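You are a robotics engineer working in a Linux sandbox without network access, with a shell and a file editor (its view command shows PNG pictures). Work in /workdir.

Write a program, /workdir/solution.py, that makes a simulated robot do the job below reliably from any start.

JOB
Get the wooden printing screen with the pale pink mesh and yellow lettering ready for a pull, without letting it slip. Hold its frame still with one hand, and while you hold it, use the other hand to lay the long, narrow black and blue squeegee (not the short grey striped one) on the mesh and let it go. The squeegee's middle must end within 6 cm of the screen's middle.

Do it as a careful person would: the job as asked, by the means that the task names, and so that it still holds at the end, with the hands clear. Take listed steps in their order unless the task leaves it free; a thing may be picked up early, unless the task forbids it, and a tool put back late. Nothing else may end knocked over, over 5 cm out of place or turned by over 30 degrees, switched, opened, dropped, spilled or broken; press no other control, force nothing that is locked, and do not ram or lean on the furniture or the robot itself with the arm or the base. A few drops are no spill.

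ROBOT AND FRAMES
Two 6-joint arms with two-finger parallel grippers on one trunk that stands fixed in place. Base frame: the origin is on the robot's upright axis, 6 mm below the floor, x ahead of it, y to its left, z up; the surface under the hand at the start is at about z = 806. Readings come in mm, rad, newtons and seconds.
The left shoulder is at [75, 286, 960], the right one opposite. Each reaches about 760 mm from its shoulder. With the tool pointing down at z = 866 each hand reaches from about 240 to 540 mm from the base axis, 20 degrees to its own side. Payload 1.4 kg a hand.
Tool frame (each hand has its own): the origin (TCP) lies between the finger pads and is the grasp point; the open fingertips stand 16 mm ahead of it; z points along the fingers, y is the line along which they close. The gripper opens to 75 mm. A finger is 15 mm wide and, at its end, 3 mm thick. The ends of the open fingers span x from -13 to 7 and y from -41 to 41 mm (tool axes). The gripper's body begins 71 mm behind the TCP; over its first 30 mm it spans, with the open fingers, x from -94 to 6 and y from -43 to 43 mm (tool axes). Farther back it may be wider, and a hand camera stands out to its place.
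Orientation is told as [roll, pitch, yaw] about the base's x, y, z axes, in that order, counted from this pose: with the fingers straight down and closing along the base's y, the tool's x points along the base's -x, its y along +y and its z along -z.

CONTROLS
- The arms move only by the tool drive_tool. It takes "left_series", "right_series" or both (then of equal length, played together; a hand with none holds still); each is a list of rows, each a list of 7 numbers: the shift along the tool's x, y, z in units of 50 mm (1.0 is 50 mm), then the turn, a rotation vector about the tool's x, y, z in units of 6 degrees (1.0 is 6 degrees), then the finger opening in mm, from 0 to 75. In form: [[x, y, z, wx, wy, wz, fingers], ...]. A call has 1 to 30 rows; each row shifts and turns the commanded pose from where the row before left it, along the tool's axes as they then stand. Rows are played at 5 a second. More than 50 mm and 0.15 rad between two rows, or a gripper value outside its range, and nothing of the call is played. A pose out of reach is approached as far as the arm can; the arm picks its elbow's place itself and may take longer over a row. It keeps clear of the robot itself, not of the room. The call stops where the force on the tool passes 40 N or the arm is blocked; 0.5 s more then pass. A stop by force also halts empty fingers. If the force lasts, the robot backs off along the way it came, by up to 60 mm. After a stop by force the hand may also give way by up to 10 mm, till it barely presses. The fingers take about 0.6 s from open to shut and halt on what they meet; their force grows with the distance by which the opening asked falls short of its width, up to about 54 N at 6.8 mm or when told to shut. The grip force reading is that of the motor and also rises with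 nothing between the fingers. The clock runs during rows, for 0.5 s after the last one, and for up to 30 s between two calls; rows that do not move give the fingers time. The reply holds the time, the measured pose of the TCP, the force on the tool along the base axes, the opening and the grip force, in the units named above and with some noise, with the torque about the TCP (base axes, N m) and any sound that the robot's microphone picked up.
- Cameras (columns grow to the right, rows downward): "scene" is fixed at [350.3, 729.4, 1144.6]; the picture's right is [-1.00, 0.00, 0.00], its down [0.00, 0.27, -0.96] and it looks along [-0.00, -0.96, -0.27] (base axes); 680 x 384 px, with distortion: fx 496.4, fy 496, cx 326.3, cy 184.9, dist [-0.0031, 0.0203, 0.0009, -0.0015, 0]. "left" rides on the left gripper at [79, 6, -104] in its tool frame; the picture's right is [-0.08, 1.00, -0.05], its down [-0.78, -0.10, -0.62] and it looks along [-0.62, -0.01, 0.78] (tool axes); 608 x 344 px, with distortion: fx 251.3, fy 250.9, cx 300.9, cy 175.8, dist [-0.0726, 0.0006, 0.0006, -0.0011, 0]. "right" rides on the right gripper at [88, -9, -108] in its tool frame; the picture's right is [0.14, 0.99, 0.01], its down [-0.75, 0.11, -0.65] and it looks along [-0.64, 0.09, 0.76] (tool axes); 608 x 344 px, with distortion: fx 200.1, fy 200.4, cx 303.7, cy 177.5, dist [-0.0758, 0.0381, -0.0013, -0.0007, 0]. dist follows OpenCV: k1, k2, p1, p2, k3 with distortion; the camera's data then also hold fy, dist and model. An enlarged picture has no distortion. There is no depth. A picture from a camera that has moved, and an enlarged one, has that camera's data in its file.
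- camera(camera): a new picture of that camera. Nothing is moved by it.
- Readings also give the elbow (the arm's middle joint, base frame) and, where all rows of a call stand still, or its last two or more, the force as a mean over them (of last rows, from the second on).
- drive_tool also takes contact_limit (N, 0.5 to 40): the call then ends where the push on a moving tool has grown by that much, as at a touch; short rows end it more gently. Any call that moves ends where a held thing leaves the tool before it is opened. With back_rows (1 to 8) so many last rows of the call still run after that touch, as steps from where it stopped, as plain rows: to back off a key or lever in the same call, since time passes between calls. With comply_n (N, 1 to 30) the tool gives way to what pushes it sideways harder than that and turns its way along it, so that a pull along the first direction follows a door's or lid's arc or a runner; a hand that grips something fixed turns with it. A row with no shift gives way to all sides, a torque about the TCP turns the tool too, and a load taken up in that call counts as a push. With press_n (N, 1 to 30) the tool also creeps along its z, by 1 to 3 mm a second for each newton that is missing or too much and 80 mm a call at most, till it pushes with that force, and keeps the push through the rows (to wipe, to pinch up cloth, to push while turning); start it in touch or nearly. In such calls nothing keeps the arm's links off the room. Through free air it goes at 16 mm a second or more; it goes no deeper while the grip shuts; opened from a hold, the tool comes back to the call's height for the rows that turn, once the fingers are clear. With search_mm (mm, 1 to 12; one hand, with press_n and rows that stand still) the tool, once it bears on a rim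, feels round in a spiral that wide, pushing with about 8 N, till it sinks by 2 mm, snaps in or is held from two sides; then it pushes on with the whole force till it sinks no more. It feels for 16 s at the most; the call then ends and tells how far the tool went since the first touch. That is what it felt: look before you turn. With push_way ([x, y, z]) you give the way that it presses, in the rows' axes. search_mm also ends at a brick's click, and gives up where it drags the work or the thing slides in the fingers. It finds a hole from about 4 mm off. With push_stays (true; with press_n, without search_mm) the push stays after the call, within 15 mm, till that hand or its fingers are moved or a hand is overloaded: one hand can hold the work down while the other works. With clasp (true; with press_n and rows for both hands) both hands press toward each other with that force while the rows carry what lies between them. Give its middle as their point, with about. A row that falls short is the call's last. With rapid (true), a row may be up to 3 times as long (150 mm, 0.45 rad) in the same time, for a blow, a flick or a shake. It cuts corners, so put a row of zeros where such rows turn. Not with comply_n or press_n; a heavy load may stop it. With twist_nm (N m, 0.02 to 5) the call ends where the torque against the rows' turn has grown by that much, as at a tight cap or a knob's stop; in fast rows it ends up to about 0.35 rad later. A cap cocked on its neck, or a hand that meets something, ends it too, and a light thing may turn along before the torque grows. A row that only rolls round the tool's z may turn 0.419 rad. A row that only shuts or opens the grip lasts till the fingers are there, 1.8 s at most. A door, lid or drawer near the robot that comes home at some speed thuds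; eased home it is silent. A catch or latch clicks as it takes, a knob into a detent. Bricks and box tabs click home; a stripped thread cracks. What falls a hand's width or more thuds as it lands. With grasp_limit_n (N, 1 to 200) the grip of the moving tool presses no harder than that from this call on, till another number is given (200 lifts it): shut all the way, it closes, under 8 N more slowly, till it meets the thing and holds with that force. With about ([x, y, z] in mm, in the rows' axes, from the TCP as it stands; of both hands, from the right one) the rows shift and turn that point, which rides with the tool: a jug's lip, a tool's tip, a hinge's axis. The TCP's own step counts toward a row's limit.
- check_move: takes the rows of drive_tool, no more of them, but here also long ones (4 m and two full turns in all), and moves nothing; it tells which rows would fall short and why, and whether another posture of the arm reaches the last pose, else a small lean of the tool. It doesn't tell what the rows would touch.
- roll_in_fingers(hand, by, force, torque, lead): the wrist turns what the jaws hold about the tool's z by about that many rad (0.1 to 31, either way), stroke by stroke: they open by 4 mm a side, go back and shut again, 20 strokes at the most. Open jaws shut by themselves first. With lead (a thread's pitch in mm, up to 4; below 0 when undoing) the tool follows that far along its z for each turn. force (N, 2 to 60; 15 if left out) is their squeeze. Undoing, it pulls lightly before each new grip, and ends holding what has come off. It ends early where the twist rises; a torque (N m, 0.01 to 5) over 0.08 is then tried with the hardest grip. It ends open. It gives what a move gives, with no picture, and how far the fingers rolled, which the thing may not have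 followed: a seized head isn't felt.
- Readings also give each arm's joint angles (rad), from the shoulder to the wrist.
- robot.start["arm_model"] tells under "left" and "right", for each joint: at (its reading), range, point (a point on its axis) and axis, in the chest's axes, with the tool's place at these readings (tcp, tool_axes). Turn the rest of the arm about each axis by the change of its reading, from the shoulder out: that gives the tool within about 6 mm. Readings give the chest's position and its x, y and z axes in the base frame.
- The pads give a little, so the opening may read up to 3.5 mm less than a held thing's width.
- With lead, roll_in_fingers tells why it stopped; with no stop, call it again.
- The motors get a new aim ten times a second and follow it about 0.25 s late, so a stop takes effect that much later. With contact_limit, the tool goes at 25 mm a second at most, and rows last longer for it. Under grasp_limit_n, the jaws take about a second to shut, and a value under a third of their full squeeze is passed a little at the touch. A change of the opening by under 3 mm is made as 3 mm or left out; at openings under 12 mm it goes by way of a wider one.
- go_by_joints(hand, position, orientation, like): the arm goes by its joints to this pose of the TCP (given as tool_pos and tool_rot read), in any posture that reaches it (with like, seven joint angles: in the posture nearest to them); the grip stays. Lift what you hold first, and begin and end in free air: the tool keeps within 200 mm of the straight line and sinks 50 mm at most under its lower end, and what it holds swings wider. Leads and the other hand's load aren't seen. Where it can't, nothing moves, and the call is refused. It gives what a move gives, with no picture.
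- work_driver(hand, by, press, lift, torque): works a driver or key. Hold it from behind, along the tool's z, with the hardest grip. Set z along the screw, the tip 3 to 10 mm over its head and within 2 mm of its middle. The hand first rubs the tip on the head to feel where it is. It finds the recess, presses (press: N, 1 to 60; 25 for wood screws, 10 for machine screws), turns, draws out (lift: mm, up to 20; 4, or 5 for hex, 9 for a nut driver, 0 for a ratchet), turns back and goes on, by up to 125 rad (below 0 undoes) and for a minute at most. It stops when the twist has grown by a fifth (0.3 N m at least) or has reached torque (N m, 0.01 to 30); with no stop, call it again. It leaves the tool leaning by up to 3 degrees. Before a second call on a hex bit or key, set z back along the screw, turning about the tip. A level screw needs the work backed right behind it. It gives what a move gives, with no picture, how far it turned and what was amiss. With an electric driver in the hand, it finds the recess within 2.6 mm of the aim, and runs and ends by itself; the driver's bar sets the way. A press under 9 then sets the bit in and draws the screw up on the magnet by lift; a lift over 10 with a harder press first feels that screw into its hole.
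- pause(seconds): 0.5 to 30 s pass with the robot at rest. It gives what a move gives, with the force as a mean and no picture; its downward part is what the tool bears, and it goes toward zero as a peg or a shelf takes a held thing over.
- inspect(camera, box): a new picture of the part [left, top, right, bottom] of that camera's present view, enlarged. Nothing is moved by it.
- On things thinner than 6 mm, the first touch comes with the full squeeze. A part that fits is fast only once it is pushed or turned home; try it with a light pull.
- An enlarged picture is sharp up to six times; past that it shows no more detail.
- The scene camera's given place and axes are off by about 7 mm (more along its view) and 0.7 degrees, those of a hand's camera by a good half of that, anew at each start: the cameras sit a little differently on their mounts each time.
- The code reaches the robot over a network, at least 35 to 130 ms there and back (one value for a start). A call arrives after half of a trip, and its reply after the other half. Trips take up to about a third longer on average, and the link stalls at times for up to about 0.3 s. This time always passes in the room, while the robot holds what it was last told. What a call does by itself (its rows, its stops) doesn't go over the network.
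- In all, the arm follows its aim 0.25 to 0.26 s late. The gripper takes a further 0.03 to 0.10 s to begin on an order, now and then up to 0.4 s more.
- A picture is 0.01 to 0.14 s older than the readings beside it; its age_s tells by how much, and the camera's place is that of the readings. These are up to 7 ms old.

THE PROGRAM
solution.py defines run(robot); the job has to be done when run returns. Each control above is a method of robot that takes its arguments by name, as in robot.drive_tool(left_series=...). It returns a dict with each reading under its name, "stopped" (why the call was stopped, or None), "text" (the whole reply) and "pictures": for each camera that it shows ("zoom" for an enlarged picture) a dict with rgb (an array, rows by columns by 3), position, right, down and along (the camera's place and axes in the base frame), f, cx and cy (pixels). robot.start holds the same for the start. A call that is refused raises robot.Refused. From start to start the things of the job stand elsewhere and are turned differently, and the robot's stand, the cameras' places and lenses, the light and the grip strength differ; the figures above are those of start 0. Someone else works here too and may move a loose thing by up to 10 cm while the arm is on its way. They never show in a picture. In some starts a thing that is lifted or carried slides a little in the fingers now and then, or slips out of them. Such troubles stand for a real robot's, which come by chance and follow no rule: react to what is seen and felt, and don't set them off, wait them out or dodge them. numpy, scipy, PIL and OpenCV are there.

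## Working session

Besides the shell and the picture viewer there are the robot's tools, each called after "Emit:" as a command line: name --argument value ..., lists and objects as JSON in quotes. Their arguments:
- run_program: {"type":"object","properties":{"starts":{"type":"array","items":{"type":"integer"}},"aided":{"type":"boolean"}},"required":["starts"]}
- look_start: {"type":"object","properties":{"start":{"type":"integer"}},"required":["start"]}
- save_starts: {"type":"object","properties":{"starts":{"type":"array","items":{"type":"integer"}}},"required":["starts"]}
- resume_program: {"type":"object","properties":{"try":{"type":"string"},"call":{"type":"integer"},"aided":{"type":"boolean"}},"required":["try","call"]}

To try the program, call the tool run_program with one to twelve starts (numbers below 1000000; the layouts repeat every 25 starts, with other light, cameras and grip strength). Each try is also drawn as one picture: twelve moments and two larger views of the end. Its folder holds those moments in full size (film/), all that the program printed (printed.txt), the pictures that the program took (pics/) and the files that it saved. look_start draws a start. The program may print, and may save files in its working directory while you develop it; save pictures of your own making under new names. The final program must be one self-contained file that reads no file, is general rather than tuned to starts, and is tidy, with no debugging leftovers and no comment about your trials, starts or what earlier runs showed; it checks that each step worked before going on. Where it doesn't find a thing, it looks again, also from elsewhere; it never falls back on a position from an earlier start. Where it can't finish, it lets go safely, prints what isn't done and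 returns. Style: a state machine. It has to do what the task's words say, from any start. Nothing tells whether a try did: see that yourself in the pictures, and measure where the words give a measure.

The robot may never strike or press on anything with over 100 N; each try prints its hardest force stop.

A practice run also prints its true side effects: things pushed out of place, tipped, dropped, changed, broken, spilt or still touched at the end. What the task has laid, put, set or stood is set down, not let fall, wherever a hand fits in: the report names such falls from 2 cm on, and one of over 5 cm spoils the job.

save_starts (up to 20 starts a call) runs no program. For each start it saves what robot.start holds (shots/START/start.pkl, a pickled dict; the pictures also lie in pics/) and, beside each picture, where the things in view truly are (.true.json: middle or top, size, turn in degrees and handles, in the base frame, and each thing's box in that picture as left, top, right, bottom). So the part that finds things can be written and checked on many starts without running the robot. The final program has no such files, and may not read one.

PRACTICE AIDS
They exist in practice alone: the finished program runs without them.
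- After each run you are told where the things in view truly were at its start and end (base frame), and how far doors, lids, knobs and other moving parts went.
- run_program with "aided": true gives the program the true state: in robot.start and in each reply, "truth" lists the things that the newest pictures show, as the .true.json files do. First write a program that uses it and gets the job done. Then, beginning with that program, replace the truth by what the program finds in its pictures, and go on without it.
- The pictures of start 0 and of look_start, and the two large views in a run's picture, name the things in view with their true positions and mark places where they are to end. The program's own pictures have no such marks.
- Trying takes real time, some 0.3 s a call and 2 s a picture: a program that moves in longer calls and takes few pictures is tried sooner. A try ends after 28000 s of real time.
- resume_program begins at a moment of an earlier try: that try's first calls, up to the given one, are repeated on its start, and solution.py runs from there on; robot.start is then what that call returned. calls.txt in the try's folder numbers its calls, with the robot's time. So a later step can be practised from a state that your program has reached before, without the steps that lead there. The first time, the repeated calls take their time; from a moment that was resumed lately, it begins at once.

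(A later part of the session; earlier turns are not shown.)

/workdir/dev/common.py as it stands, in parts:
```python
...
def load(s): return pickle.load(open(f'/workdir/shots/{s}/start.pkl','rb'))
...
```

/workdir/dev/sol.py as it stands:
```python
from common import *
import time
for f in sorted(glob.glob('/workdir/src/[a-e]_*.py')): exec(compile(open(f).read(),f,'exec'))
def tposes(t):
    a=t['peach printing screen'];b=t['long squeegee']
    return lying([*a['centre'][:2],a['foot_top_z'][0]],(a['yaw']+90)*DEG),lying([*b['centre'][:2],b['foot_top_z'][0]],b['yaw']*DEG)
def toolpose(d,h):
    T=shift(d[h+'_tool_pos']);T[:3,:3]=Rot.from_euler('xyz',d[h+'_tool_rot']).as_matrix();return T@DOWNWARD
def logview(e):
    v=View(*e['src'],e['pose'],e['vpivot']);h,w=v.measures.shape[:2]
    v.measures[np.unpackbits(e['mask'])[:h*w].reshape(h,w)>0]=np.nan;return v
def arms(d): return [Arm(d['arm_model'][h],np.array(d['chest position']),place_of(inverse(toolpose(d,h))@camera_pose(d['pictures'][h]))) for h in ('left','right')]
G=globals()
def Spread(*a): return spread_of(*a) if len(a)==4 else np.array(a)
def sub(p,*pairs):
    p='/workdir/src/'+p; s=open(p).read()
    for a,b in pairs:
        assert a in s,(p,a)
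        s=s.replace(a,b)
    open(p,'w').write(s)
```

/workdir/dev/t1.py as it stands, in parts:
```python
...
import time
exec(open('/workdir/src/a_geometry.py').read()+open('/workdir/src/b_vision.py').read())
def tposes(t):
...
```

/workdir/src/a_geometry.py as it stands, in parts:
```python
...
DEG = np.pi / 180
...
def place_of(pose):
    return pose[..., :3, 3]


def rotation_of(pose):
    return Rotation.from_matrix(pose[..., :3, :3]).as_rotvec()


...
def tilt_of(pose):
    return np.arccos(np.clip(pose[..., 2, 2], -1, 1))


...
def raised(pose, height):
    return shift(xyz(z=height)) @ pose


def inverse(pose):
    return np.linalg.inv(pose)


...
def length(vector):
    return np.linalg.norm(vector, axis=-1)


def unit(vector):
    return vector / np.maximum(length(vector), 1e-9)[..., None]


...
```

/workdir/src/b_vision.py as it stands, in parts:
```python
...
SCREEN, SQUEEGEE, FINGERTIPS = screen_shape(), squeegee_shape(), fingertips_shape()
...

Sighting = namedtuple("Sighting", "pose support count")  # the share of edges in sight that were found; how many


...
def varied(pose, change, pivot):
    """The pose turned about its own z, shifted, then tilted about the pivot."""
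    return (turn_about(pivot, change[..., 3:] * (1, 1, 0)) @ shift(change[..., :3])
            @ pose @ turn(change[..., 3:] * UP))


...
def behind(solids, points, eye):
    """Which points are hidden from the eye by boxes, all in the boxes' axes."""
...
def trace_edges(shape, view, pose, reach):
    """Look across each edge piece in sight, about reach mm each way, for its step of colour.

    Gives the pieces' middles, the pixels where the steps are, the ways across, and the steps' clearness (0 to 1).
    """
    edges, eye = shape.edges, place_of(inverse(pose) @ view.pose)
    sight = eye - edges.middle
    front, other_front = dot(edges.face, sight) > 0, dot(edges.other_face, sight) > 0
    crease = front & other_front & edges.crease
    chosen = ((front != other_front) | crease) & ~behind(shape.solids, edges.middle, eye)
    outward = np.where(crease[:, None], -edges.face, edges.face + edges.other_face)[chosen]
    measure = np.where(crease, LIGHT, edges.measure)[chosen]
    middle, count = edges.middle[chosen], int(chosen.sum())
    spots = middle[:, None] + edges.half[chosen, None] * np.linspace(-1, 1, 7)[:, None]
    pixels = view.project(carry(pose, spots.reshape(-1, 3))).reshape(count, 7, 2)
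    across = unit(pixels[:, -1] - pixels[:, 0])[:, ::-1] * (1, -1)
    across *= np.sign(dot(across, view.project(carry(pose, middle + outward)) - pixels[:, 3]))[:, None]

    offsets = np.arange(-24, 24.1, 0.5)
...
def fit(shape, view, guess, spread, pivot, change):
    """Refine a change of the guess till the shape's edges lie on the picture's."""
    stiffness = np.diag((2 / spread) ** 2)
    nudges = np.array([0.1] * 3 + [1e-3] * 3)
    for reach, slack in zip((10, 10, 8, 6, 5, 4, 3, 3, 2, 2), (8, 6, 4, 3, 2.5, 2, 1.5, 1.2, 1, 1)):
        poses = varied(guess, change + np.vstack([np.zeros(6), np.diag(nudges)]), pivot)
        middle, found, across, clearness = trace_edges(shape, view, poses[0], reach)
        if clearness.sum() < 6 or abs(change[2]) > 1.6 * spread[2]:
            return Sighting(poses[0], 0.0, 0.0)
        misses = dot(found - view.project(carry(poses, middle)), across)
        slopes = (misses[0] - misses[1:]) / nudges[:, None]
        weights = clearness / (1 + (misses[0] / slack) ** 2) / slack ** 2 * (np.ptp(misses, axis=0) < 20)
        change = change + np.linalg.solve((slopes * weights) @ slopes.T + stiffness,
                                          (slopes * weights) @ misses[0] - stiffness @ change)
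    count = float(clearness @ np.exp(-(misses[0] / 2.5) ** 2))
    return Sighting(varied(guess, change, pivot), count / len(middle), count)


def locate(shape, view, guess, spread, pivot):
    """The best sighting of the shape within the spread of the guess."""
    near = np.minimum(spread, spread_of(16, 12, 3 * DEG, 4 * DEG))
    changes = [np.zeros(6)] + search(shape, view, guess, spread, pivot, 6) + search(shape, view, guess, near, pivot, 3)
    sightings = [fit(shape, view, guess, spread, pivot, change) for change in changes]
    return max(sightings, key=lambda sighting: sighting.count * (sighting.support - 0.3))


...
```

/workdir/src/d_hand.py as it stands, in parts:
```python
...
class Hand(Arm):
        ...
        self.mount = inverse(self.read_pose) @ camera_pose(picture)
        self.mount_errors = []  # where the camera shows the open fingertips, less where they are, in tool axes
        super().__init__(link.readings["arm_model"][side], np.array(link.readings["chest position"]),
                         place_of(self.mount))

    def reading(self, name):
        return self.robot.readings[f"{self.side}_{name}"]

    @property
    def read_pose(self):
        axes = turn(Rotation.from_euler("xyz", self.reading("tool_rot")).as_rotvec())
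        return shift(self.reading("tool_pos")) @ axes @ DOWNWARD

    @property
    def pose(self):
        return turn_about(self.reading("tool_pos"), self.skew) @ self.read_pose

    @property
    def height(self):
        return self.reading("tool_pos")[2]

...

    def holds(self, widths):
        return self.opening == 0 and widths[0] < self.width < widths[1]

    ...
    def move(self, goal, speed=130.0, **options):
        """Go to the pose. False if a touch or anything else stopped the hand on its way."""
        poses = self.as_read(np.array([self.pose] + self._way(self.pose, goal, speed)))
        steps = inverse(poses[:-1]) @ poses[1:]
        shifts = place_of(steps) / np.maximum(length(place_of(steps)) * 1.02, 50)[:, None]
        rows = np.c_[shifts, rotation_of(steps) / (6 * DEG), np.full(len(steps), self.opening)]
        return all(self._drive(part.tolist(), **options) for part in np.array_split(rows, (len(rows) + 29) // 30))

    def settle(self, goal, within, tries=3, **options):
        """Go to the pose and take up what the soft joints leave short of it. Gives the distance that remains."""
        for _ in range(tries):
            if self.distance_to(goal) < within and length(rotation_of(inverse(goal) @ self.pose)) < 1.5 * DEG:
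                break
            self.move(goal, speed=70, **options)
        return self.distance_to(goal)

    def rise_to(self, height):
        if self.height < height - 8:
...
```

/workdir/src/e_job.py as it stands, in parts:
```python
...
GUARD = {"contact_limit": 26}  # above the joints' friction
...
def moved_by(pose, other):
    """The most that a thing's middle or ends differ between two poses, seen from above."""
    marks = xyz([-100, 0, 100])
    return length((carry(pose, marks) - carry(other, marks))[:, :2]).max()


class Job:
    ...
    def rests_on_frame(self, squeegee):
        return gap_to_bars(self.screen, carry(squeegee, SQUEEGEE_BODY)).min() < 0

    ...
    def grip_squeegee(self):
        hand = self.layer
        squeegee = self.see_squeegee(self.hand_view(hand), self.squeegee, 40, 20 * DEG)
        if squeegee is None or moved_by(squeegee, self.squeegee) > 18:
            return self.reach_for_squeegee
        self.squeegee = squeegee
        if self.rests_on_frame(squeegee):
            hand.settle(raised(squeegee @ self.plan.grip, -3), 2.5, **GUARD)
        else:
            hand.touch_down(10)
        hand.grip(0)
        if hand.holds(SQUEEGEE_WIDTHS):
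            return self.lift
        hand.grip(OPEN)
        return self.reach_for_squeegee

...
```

```bash
cd /workdir && for s in 420 436; do echo == $s; grep PLAN runs/017_start$s/trace.txt | head -2; sed -n '/SLIP/,/^let_frame/p' runs/017_start$s/trace.txt | cut -c1-170; done
```

```text
== 420
  PLAN hold [ -38. -114.] h13| grip s45 l32 h-35->-10| off [-12.4   6.4] skew -27 roll 5 room 27 slack 24
  PLAN hold [ -38. -114.] h14| grip s45 l32 h-35->-9| off [-12.2   6.8] skew -27 roll 5 room 26 slack 17
  SLIP after 14 of 21
  TRUE long  [495.0, -89.0, 828.0] 171.0 16 [797.0, 858.0]
    mv l [ -27.  -359.3   -2. ] err [19.3 87.  27.2] [ 0.3 -4.4 -6.7] F [-3.9, 3.9, -0.3]
bring_over_mesh #40 t75 w 0.0 22.7
recover_squeegee #42 t76 w 0.0 22.7
    mv l [ 0.  0. 42.] err [  1.3   0.4 -13.2] [ 0.8  0.7 -0. ] F [0.6, 0.0, -2.6]
    mv l [-1.3 -0.4 13.2] err [ 0.9 -0.1  5.1] [-0.4 -0.4  0. ] F [2.7, -3.0, -0.2]
  grip l (75.0,) 75.1 0.0 [1.7, -1.3, -0.8] z 943.1 1.8s
    mv l [-35.1  56.5  19. ] err [-1.  -2.4  9.7] [-0.7 -1.   0.4] F [0.0, -0.3, -0.4]
  L13 left S sup 0.85 n 129 err [ -8.4 -16.    4.8] -1.8 truetilt 0 tilt [ 1.8 -1.6] t1.8
  L14 left Q sup 0.78 n 37 err [ 10.8 -24.1 -23.8] 1.5 truetilt 16 tilt [-0.6 -1.8] t1.3
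  L15 left Q sup 0.91 n 59 err [-0.4 -9.1  1.9] -3.1 truetilt 16 tilt [-16.5  -3.7] t0.6
reach_for_squeegee #48 t83 w 75.1 22.7
  PLAN hold [ -38. -114.] h14| grip s90 l32 h-16->-9| off [0. 0.] skew -27 roll 5 room 32 slack 39
    mv l [-31.3 -40.2 -13.1] err [1.6 0.8 0.3] [-0.1  0.4 -0.3] F [-7.3, 13.1, -3.8]
  L16 left S sup 0.76 n 86 err [ -7.8 -13.4   1. ] -1.7 truetilt 0 tilt [-0. -1.] t1.8
  L17 left Q sup 0.75 n 43 err [ 12.4 -15.3  -3.3] -1.4 truetilt 16 tilt [-0.2 -0.1] t1.0
  L18 left Q sup 0.97 n 56 err [ -0.1 -12.    0.3] -2.8 truetilt 16 tilt [-15.1  -3.7] t0.6
    mv l [ 19.8 -32.4 -70.7] err [-0.5  1.8  2.7] [ 0.3 -0.6  0.1] F [-5.2, 7.9, -0.6]
  L19 left S sup 0.68 n 64 err [ -3.9 -13.    3.6] -1.5 truetilt 0 tilt [0.1 0.1] t1.7
  L20 left Q sup 0.72 n 47 err [  6.1 -12.3   2. ] -2.5 truetilt 16 tilt [-4.1 -3.1] t1.0
  L21 left Q sup 0.96 n 62 err [ -0.2 -10.6   2. ] -2.6 truetilt 16 tilt [-14.5  -4.3] t0.5
    mv l [  0.2  -0.5 -14.6] err [-2.  -0.9 -3.2] [ 0.3  0.4 -0.1] F [-0.7, 0.0, -0.7]
    mv l [  2.    0.9 -16.8] err [ 0.4 -0.4 -3.7] [0.2 0.3 0.1] F [0.4, -2.3, 2.0]
    mv l [-0.4  0.4  3.7] err [-0.8  0.6 -6.2] [0.4 0.3 0.2] F [5.5, -9.3, 0.6]
    mv l [ 0.8 -0.6  6.2] err [-0.9  1.1 -2.1] [0.3 0.4 0.2] F [-3.0, 4.3, -2.9]
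grip_squeegee #58 t104 w 75.1 22.7
  L22 left Q sup 0.67 n 43 err [ 11.6 -11.9  -0.3] -2.4 truetilt 16 tilt [-2.5 -2.8] t0.5
  L23 left Q sup 0.92 n 56 err [ 1.3 -9.9  3.3] -2.5 truetilt 16 tilt [-14.3  -4. ] t0.6
    mv l [ 2.1 -0.5 -8.3] err [-0.  -1.9  1.9] [-0.2 -0.   0.1] F [5.7, -9.0, -0.1]
    mv l [ 0.   1.9 -1.9] err [-1.   0.3 -0.5] [-0.1 -0.1 -0.3] F [-0.4, 0.5, 0.0]
  TRUE long  [495.0, -88.0, 828.0] 171.0 16 [797.0, 859.0]
  grip l (0,) 51.8 54.9 [0.9, -4.0, -0.2] z 847.2 1.6s
lift #63 t110 w 51.8 22.7
  TRUE long  [490.0, -87.0, 873.0] 171.0 17 [839.0, 906.0]
    mv l [ 0.  0. 50.] err [-3.8  2.8 -3.8] [ 0.5  1.1 -0.1] F [-2.2, 4.0, -2.8]
  TRUE long  [492.0, -88.0, 877.0] 171.0 16 [844.0, 910.0]
    mv l [ 3.8 -2.8  3.8] err [-2.6  0.4  0.2] [-0.   0.7 -0.1] F [-4.0, 4.3, -3.6]
bring_over_mesh #65 t112 w 51.8 22.7
  L24 left Q sup 0.96 n 41 err [-494.7   87.3 -863.6] -170.8 truetilt 16 tilt [-0.  -0.3] t0.7
  inhand pinch [91.4  0.  14.7] -> [94.1  0.4 12.7] rot [0.  0.3 0.2]
  L25 left S sup 0.88 n 40 err [ -3.  -12.2   4.5] -1.3 truetilt 0 tilt [0.  0.1] t2.4
  PLAN hold [ -38. -114.] h14| grip s94 l32 h-16->-9| off [0. 0.] skew -27 roll 5 room 32 slack 39
  TRUE long  [491.0, -145.0, 837.0] 172.0 3 [821.0, 853.0]
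    mv l [ -6.8 -66.5 -30.7] err [  2.9   6.7 -14.3] [ 2.2  0.7 -0.1] F [5.2, -6.9, -1.5]
bring_over_mesh #68 t118 w 51.8 22.7
  L26 left Q sup 0.92 n 53 err [-479.9  145.1 -875.3] -172.0 truetilt 3 tilt [ 0.2 24.7] t0.4
  inhand pinch [94.1  0.4 12.7] -> [96.9  0.3 21.3] rot [ -0.2 -25.5  -0. ]
  L27 left S sup 0.78 n 74 err [ -2.9 -16.1  10.3] -1.6 truetilt 0 tilt [0.2 0.9] t1.9
  PLAN hold [ -38. -114.] h11| grip s97 l57 h-10->-14| off [0. 0.] skew -27 roll 7 room 32 slack 69
  TRUE long  [475.0, -131.0, 962.0] 171.0 3 [946.0, 979.0]
    mv l [-10.3  14.8 125.7] err [-4.9  2.4 -1. ] [-0.3 -0.  -0.1] F [-0.6, 2.4, -4.0]
  TRUE long  [480.0, -155.0, 937.0] 170.0 9 [906.0, 967.0]
  #72 left hand out of reach, approached as far as the arm can: row 3 (row 3: the arm would meet the other arm; short by 4.0 mm and 0.017 rad)
    mv l [ 12.  -33.6 -67. ] err [-5.7 11.2 24.8] [1.2 8.9 1.1] F [4.8, -11.6, -0.1]
bring_over_mesh #72 t125 w 51.8 22.7
  L28 left Q sup 0.84 n 36 err [-468.5  154.9 -877. ] -170.1 truetilt 9 tilt [ -0.  -24.9] t0.4
  inhand pinch [96.9  0.3 21.3] -> [93.7  0.5 13.1] rot [ 0.  25.7 -0.1]
  L29 left S sup 0.90 n 74 err [ -2.8 -13.1   9.6] -1.4 truetilt 0 tilt [-0.4 -0.3] t2.0
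  PLAN hold [ -38. -114.] h11| grip s94 l32 h-12->-12| off [0. 0.] skew -27 roll 5 room 32 slack 31
  TRUE long  [485.0, -170.0, 883.0] 168.0 4 [869.0, 898.0]
    mv l [  7.  -10.6 -54.3] err [ 0.4 -1.3 13.5] [-1.  -1.5 -0.2] F [-9.4, 12.2, -4.3]
bring_over_mesh #75 t130 w 51.8 22.7
  TRUE long  [486.0, -170.0, 884.0] 168.0 5 [870.0, 899.0]
  L30 left Q sup 0.99 n 42 err [-476.1  170.4 -922. ] -168.1 truetilt 5 tilt [ 0.1 24.6] t0.4
  inhand pinch [93.7  0.5 13.1] -> [97.6  0.3 21.2] rot [ -0.1 -25.5  -0.1]
  L31 left S sup 0.89 n 75 err [  0.  -12.8   9. ] -1.3 truetilt 0 tilt [0.5 0.4] t1.7
  PLAN hold [ -38. -114.] h11| grip s98 l57 h-12->-13| off [0. 0.] skew -27 roll 7 room 32 slack 70
  TRUE long  [484.0, -167.0, 958.0] 168.0 5 [944.0, 973.0]
    mv l [-2.2  3.3 72.6] err [0.1 1.2 1.2] [-0.2 -0.1 -0. ] F [-5.9, 8.7, -5.7]
  TRUE long  [487.0, -162.0, 917.0] 169.0 6 [895.0, 940.0]
  #79 left hand out of reach, approached as far as the arm can: row 2 (row 2: the arm would meet the other arm; short by 5.0 mm and 0.035 rad)
    mv l [  2.7  -0.2 -59.3] err [-1.5  1.5 13.1] [ 0.8 12.8 -0.4] F [6.0, -10.6, -1.8]
bring_over_mesh #79 t137 w 51.8 22.7
  TRUE long  [487.0, -162.0, 917.0] 169.0 5 [895.0, 940.0]
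  L32 left Q sup 0.95 n 51 err [-488.3  161.6 -905.8] -168.8 truetilt 5 tilt [0.1 0. ] t0.4
  inhand pinch [97.6  0.3 21.2] -> [98.9  0.3 21. ] rot [-0.1 -0.   0.2]
  L33 left S sup 0.97 n 74 err [ -2.5 -13.7   9.7] -1.6 truetilt 0 tilt [0.1 0.1] t1.8
  PLAN hold [ -38. -114.] h11| grip s99 l57 h-13->-14| off [0. 0.] skew -27 roll 7 room 32 slack 73
  TRUE long  [487.0, -162.0, 952.0] 169.0 6 [928.0, 976.0]
    mv l [ 0.   0.  30.5] err [0.4 0.3 3. ] [-0.6 -0.4 -0.1] F [1.0, -0.7, -4.3]
  TRUE long  [487.0, -164.0, 948.0] 169.0 8 [919.0, 976.0]
  #83 left hand out of reach, approached as far as the arm can: row 2 (row 2: the arm would meet the other arm; short by 23.0 mm and 0.105 rad)
    mv l [ -2.1  -2.4 -45.1] err [ 2.5  1.2 36.9] [ 0.7  9.8 -0. ] F [4.1, -7.4, -1.4]
bring_over_mesh #83 t142 w 51.8 22.7
  L34 left Q sup 0.82 n 35 err [-470.5  163.8 -891.1] -169.0 truetilt 8 tilt [ -0.1 -24.8] t0.5
  inhand pinch [98.9  0.3 21. ] -> [89.9  0.5 14.4] rot [ 0.1 25.7  0. ]
  L35 left S sup 0.98 n 74 err [ -2.5 -11.9   9.2] -1.5 truetilt 0 tilt [-0.1 -0.2] t1.9
  PLAN hold [ -38. -114.] h11| grip s90 l31 h-13->-12| off [0. 0.] skew -27 roll 5 room 32 slack 32
  TRUE long  [490.0, -168.0, 886.0] 168.0 5 [872.0, 901.0]
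    mv l [  4.3  -1.4 -65.4] err [ 0.  -0.8 15.3] [-0.4 -1.6 -0.1] F [1.7, -4.7, -1.0]
bring_over_mesh #86 t147 w 51.8 22.7
  L36 left Q sup 0.99 n 43 err [-483.4  167.9 -923. ] -167.9 truetilt 5 tilt [ 0.1 24.8] t0.5
  inhand pinch [89.9  0.5 14.4] -> [97.3  0.4 21.3] rot [ -0.1 -25.7   0.1]
  L37 left S sup 0.88 n 72 err [ -0.3 -12.3   8.3] -1.4 truetilt 0 tilt [0.  0.1] t1.8
  PLAN hold [ -38. -114.] h11| grip s97 l57 h-12->-14| off [0. 0.] skew -27 roll 7 room 32 slack 71
  TRUE long  [488.0, -166.0, 963.0] 168.0 5 [947.0, 978.0]
    mv l [-1.1  1.7 69.9] err [0.5 2.2 5. ] [-0.9 -0.3 -0. ] F [-6.9, 10.4, -6.8]
  TRUE long  [489.0, -164.0, 904.0] 168.0 16 [860.0, 947.0]
    mv l [ -2.4  -2.3 -62.6] err [  2.7  -0.4 -17.7] [ 1.   1.5 -0.1] F [5.8, -8.4, -2.3]
give_up #90 t153 w 51.8 22.7
  TRUE long  [493.0, -170.0, 861.0] 168.0 17 [815.0, 906.0]
  touch [  3.2  -6.3 -45.5] [-0.2, 0.5, 0.1]
  TRUE long  [498.0, -172.0, 814.0] 168.0 0 [803.0, 825.0]
  grip l (75.0,) 74.9 0.0 [-0.9, 1.2, -0.5] z 853.1 1.6s
let_frame_go #92 t160 w 74.9 22.7
== 436
  PLAN hold [-123. -110.] h24| grip s15 l32 h1->12| off [ 6.6 27.2] skew -18 roll 10 room 22 slack 24
  PLAN hold [-123. -110.] h25| grip s30 l32 h1->4| off [ 3.5 13.6] skew -27 roll 10 room 20 slack 21
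  SLIP after 7 of 12
  TRUE long  [539.0, -62.0, 804.0] -157.0 0 [793.0, 815.0]
    mv l [  42.8 -200.8   -1.7] err [-2.6 69.8 33.3] [ 1.6 -3.4  0.5] F [-0.8, 2.2, 0.8]
bring_over_mesh #43 t78 w 0.0 22.3
recover_squeegee #45 t80 w 0.0 22.3
    mv l [ 0.  0. 42.] err [ -1.3   1.6 -15.4] [ 0.9  1.1 -0.1] F [-0.9, 2.0, -2.9]
    mv l [ 1.3 -1.6 15.4] err [ 0.4 -0.3  0.8] [ 0.2  0.1 -0.1] F [-3.7, 3.5, -2.8]
  grip l (75.0,) 75.0 0.1 [1.9, -1.8, -0.6] z 937.8 1.8s
    mv l [-53.3  62.6  12.3] err [-0.1 -0.5  9.6] [-0.7 -1.4  0.5] F [0.9, -0.8, -0.4]
  L13 left S sup 0.83 n 113 err [ -2.9 -15.1   2.1] -1.7 truetilt 0 tilt [ 0.9 -0.2] t1.5
  L14 left Q sup 0.96 n 59 err [  3.  -16.1  -6.2] -2.8 truetilt 0 tilt [-0.2 -1. ] t1.1
reach_for_squeegee #51 t88 w 75.0 22.3
give_up #51 t88 w 75.0 22.3
  grip l (75.0,) 75.0 0.0 [-1.9, 2.1, -0.3] z 959.6 4.7s
let_frame_go #52 t93 w 75.0 22.3
```

```bash
cd /workdir && for s in 444; do echo == $s; sed -n '/SLIP/,/^let_sq/p' runs/017_start$s/trace.txt | cut -c1-200; done; for r in runs/017_*; do echo $r $(grep SLIP $r/trace.txt) $(grep -A3 SLIP $r/trace.txt | grep "TRUE long"); done
```

```text
== 444
  SLIP after 4 of 17
  TRUE long  [428.0, 90.0, 824.0] -77.0 7 [800.0, 849.0]
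    mv l [  78.2 -291.8   -0.8] err [-66.5 249.8  11.6] [  2.7  -4.5 -50.7] F [-2.0, 0.9, -1.2]
bring_over_mesh #39 t76 w 0.0 25.8
recover_squeegee #41 t77 w 0.0 25.8
    mv l [ 0.  0. 42.] err [ 2.7 -0.8 -2.9] [-0.  -0.1  0. ] F [-0.8, 0.1, -2.3]
  grip l (75.0,) 74.8 0.1 [2.2, 0.8, -1.4] z 919.4 1.8s
    mv l [-45.7 -26.2  40.6] err [ 0.7 -0.7  6.7] [-0.9 -0.9 -0.4] F [-2.4, 1.9, -3.3]
  L13 left S sup 0.86 n 88 err [ 8.4 -5.8  3.1] 1.3 truetilt 0 tilt [0.7 0.9] t1.6
  L14 left Q sup 0.95 n 54 err [ 3.4 -4.3 -7.5] 2.6 truetilt 7 tilt [3.5 0.7] t1.2
  L15 left Q sup 0.97 n 54 err [ 1.8 -4.5 -3.9] 1.0 truetilt 7 tilt [ 6.8 -0. ] t0.5
reach_for_squeegee #46 t84 w 74.8 25.8
  PLAN hold [ 38. 122.] h3| grip s-60 l32 h-75->-23| off [13.8 -2.3] skew -27 roll 5 room 30 slack 26
    mv l [ 38.6  38.6 -36.9] err [ 1.2 -0.3  1.3] [ 0.7 -0.4  0.4] F [-3.8, -0.3, -0.7]
  L16 left S sup 0.85 n 116 err [ 1.4  1.8 -4. ] 0.8 truetilt 0 tilt [-0.4 -1.4] t1.6
  L17 left Q sup 0.93 n 51 err [  4.4 -14.1   0.2] 1.2 truetilt 7 tilt [4.3 1.1] t0.9
  L18 left Q sup 0.96 n 50 err [ 2.6 -6.8  0.4] 1.2 truetilt 7 tilt [5.7 1.2] t0.6
    mv l [ -0.5  -2.  -64. ] err [1.1 0.9 2.1] [-0.6 -0.1 -0.2] F [0.5, 0.5, 2.4]
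  L19 left S sup 0.68 n 58 err [ 6.2 -1.9  0.3] 0.4 truetilt 0 tilt [-0.2  0. ] t1.5
  L20 left Q sup 0.82 n 53 err [ 1.4 -4.6 -3.9] 1.5 truetilt 7 tilt [3.1 1.3] t0.9
  L21 left Q sup 0.89 n 55 err [ 0.7 -4.8  0.7] 1.0 truetilt 7 tilt [6.3 0.5] t0.6
    mv l [-2.7  1.1 -2.4] err [ 0.7 -1.7 -0.6] [-0.1 -0.1 -0. ] F [2.6, -1.0, 1.6]
    mv l [ -0.7   1.7 -13.4] err [-1.5 -0.3  0.4] [0.  0.3 0.1] F [0.0, -0.4, 1.5]
    mv l [  1.5   0.3 -20.4] err [ 0.  -0.   0.2] [0.1 0.4 0. ] F [-0.1, -0.2, 1.7]
grip_squeegee #55 t105 w 74.8 25.8
  L22 left Q sup 0.85 n 47 err [ 1.7 -4.  -1.9] 1.6 truetilt 7 tilt [4.3 1.3] t0.5
  L23 left Q sup 0.90 n 50 err [  3.6 -12.2  -2. ] 1.7 truetilt 7 tilt [ 2.4 14.6] t0.6
  TRUE peach [555.0, -143.0, 813.0] 92.0 0 [800.0, 826.0]
    mv l [  1.1  -7.8 -13.9] err [-6.2  7.8  8.7] [-1.   2.3  0.6] F [-3.5, 8.8, 16.4]
  TRUE peach [555.0, -144.0, 813.0] 92.0 0 [800.0, 826.0]
    mv l [ 6.2 -7.8 -8.7] err [-6.   6.9  7.9] [0.2 1.8 1.2] F [-10.6, 16.5, 30.5]
  #60 stops so far: 1, the hardest at 45 N | stopped in row 1 (left hand): the force on the tool passed its limit at 45 N (the readings are from after the stop); the commanded pose is now the measured
    mv l [ 6.  -6.9 -7.9] err [-12.9   7.6   6.7] [0.4 4.  1.2] F [0.0, 0.7, 3.7]
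  TRUE long  [411.0, 83.0, 825.0] -75.0 7 [800.0, 850.0]
  #61 stops so far: 1, the hardest at 45 N
  grip l (0,) 52.8 59.8 [-2.3, 1.5, 6.5] z 822.0 1.7s
lift #61 t113 w 52.8 25.8
  TRUE long  [412.0, 91.0, 854.0] -74.0 3 [837.0, 870.0]
  #62 stops so far: 1, the hardest at 45 N
    mv l [ 0.  0. 50.] err [ -1.3   6.8 -14.7] [ 2.5 -0.3  1. ] F [-0.6, 0.5, -5.4]
  TRUE long  [411.0, 85.0, 868.0] -75.0 4 [849.0, 887.0]
  #63 stops so far: 1, the hardest at 45 N
    mv l [ 1.3 -6.8 14.7] err [-0.5  2.6 -2.1] [ 0.7 -0.3 -0.1] F [1.2, -0.1, -4.9]
bring_over_mesh #63 t115 w 52.8 25.8
  #64 stops so far: 1, the hardest at 45 N
  L24 left Q sup 0.79 n 18 err [-409.4  -84.2 -857.2] 75.4 truetilt 4 tilt [ 0.  -0.8] t0.6
  inhand pinch [-71.1   0.   14.7] -> [-72.8  -0.2  13.9] rot [-0.   0.8  0.4]
  L25 left S sup 0.88 n 40 err [ 8.  -1.8  7.1] 2.0 truetilt 0 tilt [0.6 0.9] t2.0
  PLAN hold [ 38. 122.] h3| grip s-73 l33 h-76->-25| off [13.8 -2.3] skew -27 roll 0 room 30 slack 32
  TRUE long  [538.0, -129.0, 873.0] -27.0 6 [859.0, 887.0]
  #66 stops so far: 1, the hardest at 45 N
    mv l [  80.2 -257.3   -6.5] err [-1.5 -1.  19.1] [-0.4 -0.2 -1.5] F [-0.9, 1.9, -2.7]
bring_over_mesh #66 t123 w 52.8 25.8
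  TRUE long  [538.0, -130.0, 873.0] -27.0 6 [859.0, 887.0]
  #67 stops so far: 1, the hardest at 45 N
  L26 left Q sup 0.83 n 34 err [-533.7  130.  -862.4] 27.4 truetilt 6 tilt [0.  1.2] t0.5
  inhand pinch [-72.8  -0.2  13.9] -> [-77.    0.2  15.9] rot [-0.  -1.2  0.4]
  L27 left S sup 0.91 n 78 err [ 0.3 -9.   8.7] 1.5 truetilt 0 tilt [1.4 0.3] t1.9
lay_down #68 t124 w 52.8 25.8
  TRUE long  [535.0, -135.0, 854.0] -25.0 6 [839.0, 869.0]
  #69 stops so far: 1, the hardest at 45 N
    mv l [ -5.2  -8.9 -18.3] err [1.  1.1 0.8] [ 0.2  0.  -0.1] F [-2.0, 2.1, -1.6]
  TRUE long  [535.0, -139.0, 840.0] -25.0 7 [826.0, 854.0]
  #70 stops so far: 1, the hardest at 45 N
    mv l [ -1.   -1.1 -14.8] err [ 0.9 -2.9  0.9] [-0.4 -0.2  0.2] F [6.6, -6.5, -1.3]
  TRUE long  [533.0, -136.0, 828.0] -25.0 7 [813.0, 843.0]
  #71 stops so far: 1, the hardest at 45 N
    mv l [ -0.9   2.9 -12.9] err [ 0.7  1.3 -0.2] [0.  0.2 0.2] F [-5.5, 5.0, -0.7]
  TRUE long  [541.0, -145.0, 819.0] -25.0 6 [800.0, 837.0]
  #72 stops so far: 1, the hardest at 45 N
  touch [ 6.9 -9.  -7.1] [-1.8, 1.7, 0.9]
let_squeegee_go #72 t133 w 52.5 25.8
runs/017_start411 SLIP after 12 of 16 TRUE long [533.0, -76.0, 804.0] -169.0 0 [793.0, 815.0]
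runs/017_start415 SLIP after 17 of 30 TRUE long [461.0, -28.0, 815.0] 3.0 0 [804.0, 826.0]
runs/017_start416 SLIP after 11 of 25 TRUE long [547.0, 87.0, 810.0] -156.0 0 [799.0, 821.0]
runs/017_start420 SLIP after 14 of 21 TRUE long [495.0, -89.0, 828.0] 171.0 16 [797.0, 858.0]
runs/017_start421 SLIP after 2 of 15 TRUE long [449.0, 177.0, 818.0] 23.0 0 [807.0, 829.0]
runs/017_start422 SLIP after 9 of 21 TRUE long [546.0, 65.0, 820.0] -22.0 10 [790.0, 849.0]
runs/017_start423 SLIP after 13 of 26 TRUE long [451.0, 65.0, 827.0] 105.0 8 [799.0, 854.0]
runs/017_start424 SLIP after 10 of 19 TRUE long [438.0, 30.0, 820.0] 126.0 9 [791.0, 849.0]
runs/017_start436 SLIP after 7 of 12 TRUE long [539.0, -62.0, 804.0] -157.0 0 [793.0, 815.0]
runs/017_start440 SLIP after 7 of 30 TRUE long [487.0, 141.0, 815.0] 47.0 0 [804.0, 826.0]
runs/017_start441 SLIP after 16 of 25 TRUE long [550.0, -16.0, 820.0] 159.0 26 [799.0, 841.0]
runs/017_start444 SLIP after 4 of 17 TRUE long [428.0, 90.0, 824.0] -77.0 7 [800.0, 849.0]
```

```bash
cd /workdir/dev && export OMP_NUM_THREADS=1 && cat > ed.py <<'E'
from sol import *
sub('b_vision.py',
("""Sighting = namedtuple("Sighting", "pose support count")  # the share of edges in sight that were found; how many
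""","""# Support is the share of the edges in sight that were found, count their number.
Sighting = namedtuple("Sighting", "pose support count merit")
"""),
("return Sighting(poses[0], 0.0, 0.0)","return Sighting(poses[0], 0.0, 0.0, -np.inf)"),
("""    return Sighting(varied(guess, change, pivot), count / len(middle), count)
""","""    support, doubt = count / len(middle), np.sum((change[3:5] / (7 * DEG)) ** 2)  # a close view fits false tilts too
    return Sighting(varied(guess, change, pivot), support, count, count * (support - 0.3) - doubt)
"""),
("key=lambda sighting: sighting.count * (sighting.support - 0.3))","key=lambda sighting: sighting.merit)"))
sub('d_hand.py',
("""            self.move(goal, speed=70, **options)
""","""            self.move(goal, speed=70, **options)
            if self.is_borne_up and place_of(goal)[2] < self.height:
                break
"""),
("""    def holds(self""","""    @property
    def is_borne_up(self):
        return self.reading("contact_force")[2] > 9

    def holds(self"""))
sub('e_job.py',
("""        self.squeegee = squeegee
        if self.rests_on_frame(squeegee):
            hand.settle(raised(squeegee @ self.plan.grip, -3), 2.5, **GUARD)
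        else:
""","""        if self.rests_on_frame(self.squeegee):
            hand.settle(raised(self.squeegee @ self.plan.grip, -3), 2.5, **GUARD)
        else:
            self.squeegee = squeegee
"""))
E
python3 ed.py; nproc; cat > reloc_all.py <<'E'
from sol import *
import pickle,sys
from multiprocessing import Pool
def job(r):
    out=[]
    L=pickle.load(open(r+'/log.pkl','rb'))
    for i,e in enumerate(L):
        if e['name']!='Q' or len(e['spread'])!=6: continue
        v=logview(e); s=locate(SQUEEGEE,v,e['guess'],np.array(e['spread']),e['pivot'])
        o=e['res']; d=moved_by(s.pose,o[0]); a=length(rotation_of(inverse(s.pose)@o[0]))/DEG
        if (d>2 or a>1.5) and max(s.support,o[1])>0.7: out.append(f"{r[8:]} L{i} {e['state']} old sup {o[1]:.2f} n{o[2]:.0f} tilt {tilt_of(o[0])/DEG:.1f} new sup {s.support:.2f} n{s.count:.0f} tilt {tilt_of(s.pose)/DEG:.1f} d {d:.0f} a {a:.0f} true {e['truth'].get('long squeegee',{}).get('tilt')} spread {e['spread'][4]/DEG:.0f}")
    return out
if __name__=='__main__':
    with Pool() as p:
        for o in p.map(job,sorted(glob.glob('../runs/01[0-9]_*')),1):
            for l in o: print(l)
E
time python3 reloc_all.py
```

```text
1
011_start306 L9 reach_for_squeegee old sup 0.72 n34 tilt 3.2 new sup 0.26 n14 tilt 0.1 d 298 a 179 true None spread 4
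017_start420 L28 bring_over_mesh old sup 0.84 n36 tilt 25.7 new sup 0.95 n27 tilt 3.6 d 17 a 22 true 9 spread 25
017_start420 L34 bring_over_mesh old sup 0.82 n35 tilt 25.7 new sup 0.98 n26 tilt 3.0 d 22 a 23 true 8 spread 25
017_start423 L26 grip_squeegee old sup 0.73 n40 tilt 10.7 new sup 0.71 n41 tilt 5.8 d 7 a 6 true 8 spread 4
017_start441 L25 grip_squeegee old sup 0.81 n48 tilt 23.0 new sup 0.71 n40 tilt 11.1 d 13 a 12 true 26 spread 22
017_start444 L23 grip_squeegee old sup 0.90 n50 tilt 15.0 new sup 0.85 n48 tilt 4.7 d 9 a 12 true 7 spread 22
real	5m31.430s
user	10m32.070s
sys	0m24.160s
```

```bash
cd /workdir/dev && export OMP_NUM_THREADS=1 && cat v.py && python3 v.py 017_start420 24 26 30 36 && cat > t1.py <<'E'
from sol import *
import pickle
L=pickle.load(open('../runs/017_start420/log.pkl','rb'))
for i in (24,26,30,36):
    e=L[i]; v=logview(e); sp=np.array(e['spread'])
    s=fit(SQUEEGEE,v,e['guess'],sp,e['pivot'],np.zeros(6)); print(i,'zero',np.round(s[1:],2),tilt_of(s.pose)/DEG, place_of(s.pose).round(1))
    s=locate(SQUEEGEE,v,e['guess'],sp,e['pivot']); print(i,'best',np.round(s[1:],2),tilt_of(s.pose)/DEG, place_of(s.pose).round(1))
E
python3 t1.py
```

```text
from sol import *
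run=sys.argv[1]; L=pickle.load(open(f'/workdir/runs/{run}/log.pkl','rb'))
ims=[]
for i in map(int,sys.argv[2:]):
    e=L[i]; v=logview(e)
    ims.append(overlay(G,SCREEN if e['name']=='S' else SQUEEGEE,v,e['res'][0],e['src'][0]['rgb'],pad=60))
sheet(ims,n=2 if len(ims)>1 else 1,w=900 if len(ims)>1 else 1500,h=520 if len(ims)>1 else 860)
24 zero [ 0.96 41.38 27.4 ] 0.25236083707933316 [-2.7 -0.7  2.4]
24 best [ 0.96 41.38 27.4 ] 0.2519914740855075 [-2.7 -0.7  2.4]
26 zero [ 0.73 31.31 13.4 ] 0.06240090083021283 [-3.1  0.2 -1.5]
26 best [ 0.92 52.52 19.33] 25.524439236111412 [ 15.9   0.1 -48.2]
30 zero [ 0.71 27.06 11.14] 0.7704293189898793 [ 2.1 -0.   0.5]
30 best [ 0.99 42.38 15.81] 25.48116692249129 [ 14.7   0.4 -48. ]
36 zero [ 0.72 28.71 11.97] 1.103803694245948 [-2.2  0.1  0.9]
36 best [ 0.99 42.7  16.16] 25.66025232498009 [ 11.4  -0.1 -46.9]
```

View /workdir/dev/o.jpg

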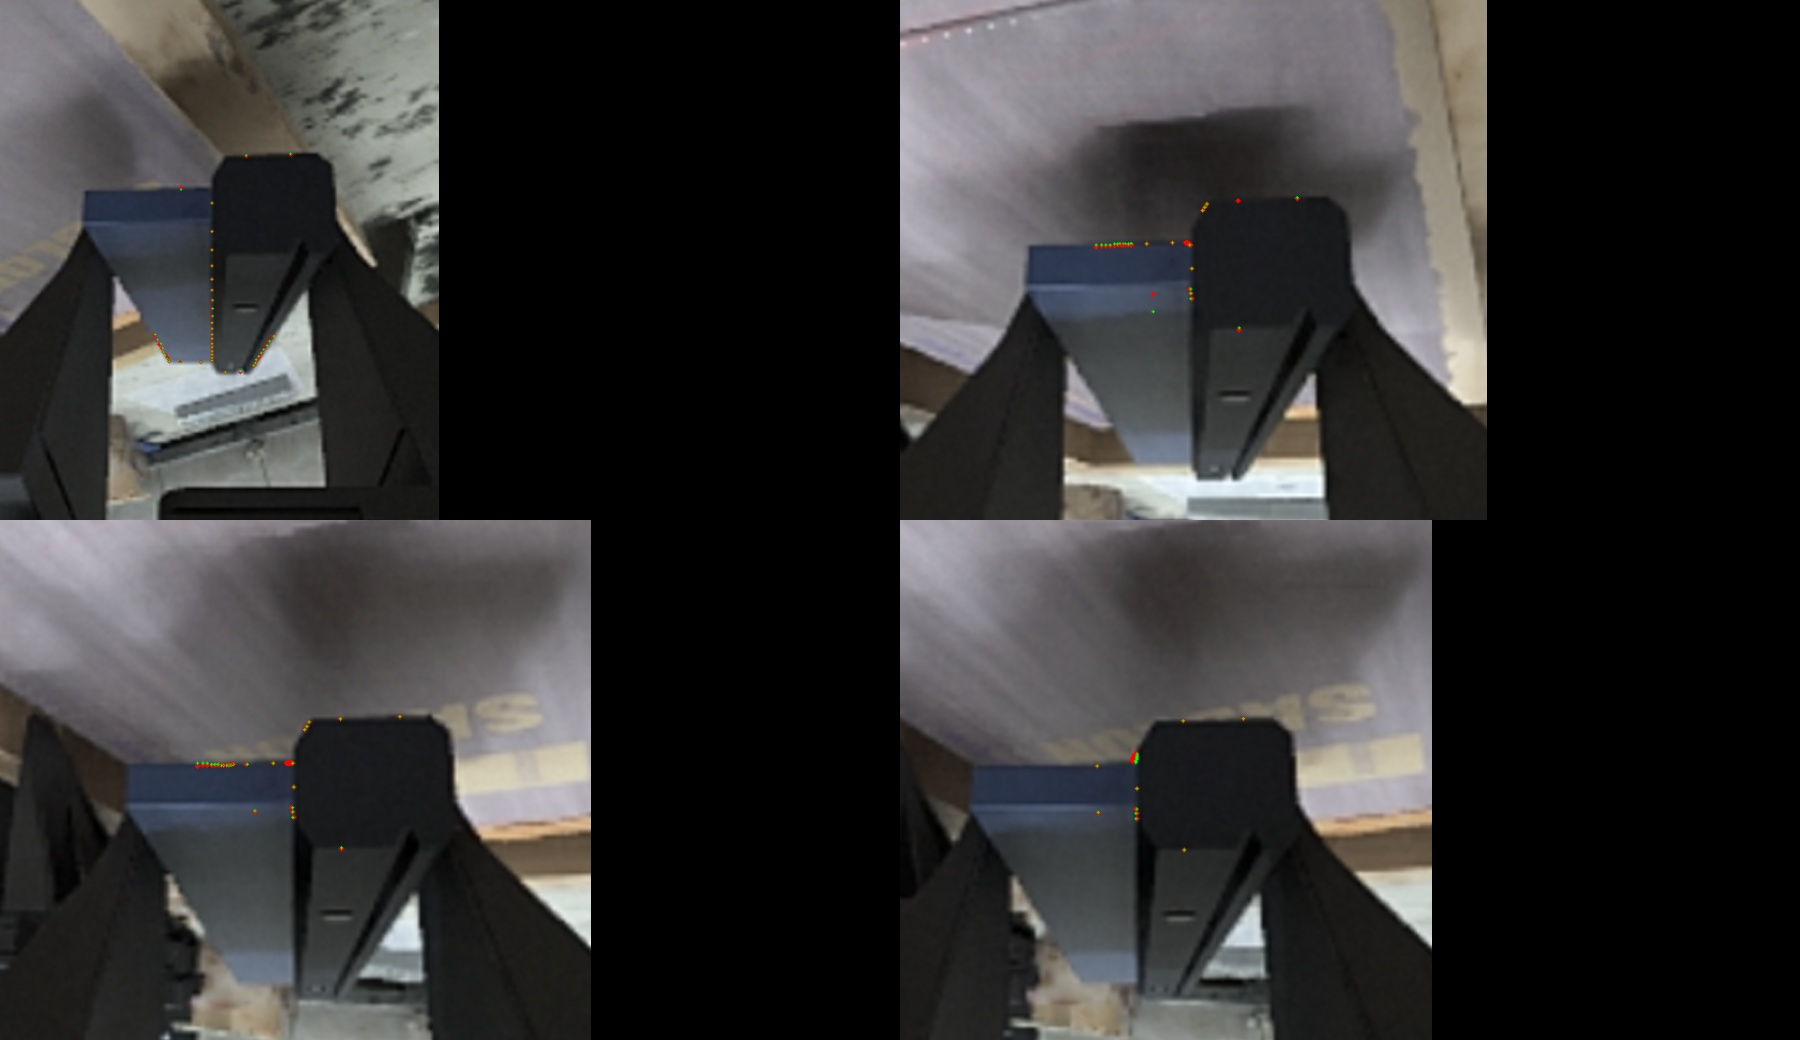

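```bash
cd /workdir/dev && export OMP_NUM_THREADS=1 && cat > ed.py <<'E'
from sol import *
sub('b_vision.py',
("""    chosen = ((front != other_front) | crease) & ~behind(shape.solids, edges.middle, eye)
""","""    end_on = length(np.cross(unit(edges.half), unit(sight))) < 0.15
    chosen = ((front != other_front) | crease) & ~end_on & ~behind(shape.solids, edges.middle, eye)
"""))
E
python3 ed.py; python3 t1.py; sed -i 's/if (d>2 or a>1.5) and max(s.support,o\[1\])>0.7/if (d>2 or a>1.5 or abs(s.support-o[1])>0.04 or s.count<0.8*o[2]) and max(s.support,o[1])>0.7/' reloc_all.py; time python3 reloc_all.py
```

```text
24 zero [ 0.96 34.38 22.52] 0.25553751177131095 [-2.7 -0.7  2.5]
24 best [ 0.96 34.38 22.52] 0.2555004364201072 [-2.7 -0.7  2.5]
26 zero [ 0.7  27.4  11.03] 0.08802609181376873 [-3.6  0.2 -1.7]
26 best [ 0.7  27.4  11.03] 0.08802609181376873 [-3.6  0.2 -1.7]
30 zero [ 0.64 17.25  5.83] 0.7123130764414203 [3.1 0.1 1.2]
30 best [ 0.64 17.25  5.83] 0.7123130764414203 [3.1 0.1 1.2]
36 zero [ 0.66 19.75  7.06] 0.9898467016512079 [-2.   0.1  1.2]
36 best [ 0.66 19.75  7.06] 0.989916517089365 [-2.   0.1  1.2]
011_start306 L9 reach_for_squeegee old sup 0.72 n34 tilt 3.2 new sup 0.26 n14 tilt 0.1 d 298 a 179 true None spread 4
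011_start307 L14 grip_squeegee old sup 0.96 n52 tilt 2.3 new sup 1.00 n48 tilt 1.8 d 6 a 1 true None spread 4
011_start307 L19 bring_over_mesh old sup 0.87 n30 tilt 0.2 new sup 0.91 n30 tilt 0.3 d 3 a 0 true None spread 25
016_start407 L16 reach_for_squeegee old sup 0.98 n57 tilt 2.4 new sup 0.99 n55 tilt 0.4 d 9 a 2 true 0 spread 4
016_start416 L28 bring_over_mesh old sup 0.84 n27 tilt 16.7 new sup 0.76 n12 tilt 16.8 d 0 a 0 true 15 spread 25
017_start420 L26 bring_over_mesh old sup 0.92 n53 tilt 25.5 new sup 0.70 n27 tilt 0.1 d 29 a 26 true 3 spread 25
017_start420 L30 bring_over_mesh old sup 0.99 n42 tilt 25.5 new sup 0.64 n17 tilt 0.7 d 21 a 25 true 5 spread 25
017_start420 L32 bring_over_mesh old sup 0.95 n51 tilt 0.1 new sup 0.87 n5 tilt 0.6 d 1 a 1 true 5 spread 25
017_start420 L36 bring_over_mesh old sup 0.99 n43 tilt 25.7 new sup 0.66 n20 tilt 1.0 d 23 a 25 true 5 spread 25
017_start423 L26 grip_squeegee old sup 0.73 n40 tilt 10.7 new sup 0.71 n41 tilt 5.8 d 7 a 6 true 8 spread 4
017_start441 L25 grip_squeegee old sup 0.81 n48 tilt 23.0 new sup 0.71 n40 tilt 11.1 d 13 a 12 true 26 spread 22
017_start444 L23 grip_squeegee old sup 0.90 n50 tilt 15.0 new sup 0.85 n48 tilt 4.7 d 9 a 12 true 7 spread 22
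real	5m20.213s
user	10m8.380s
sys	0m25.530s
```

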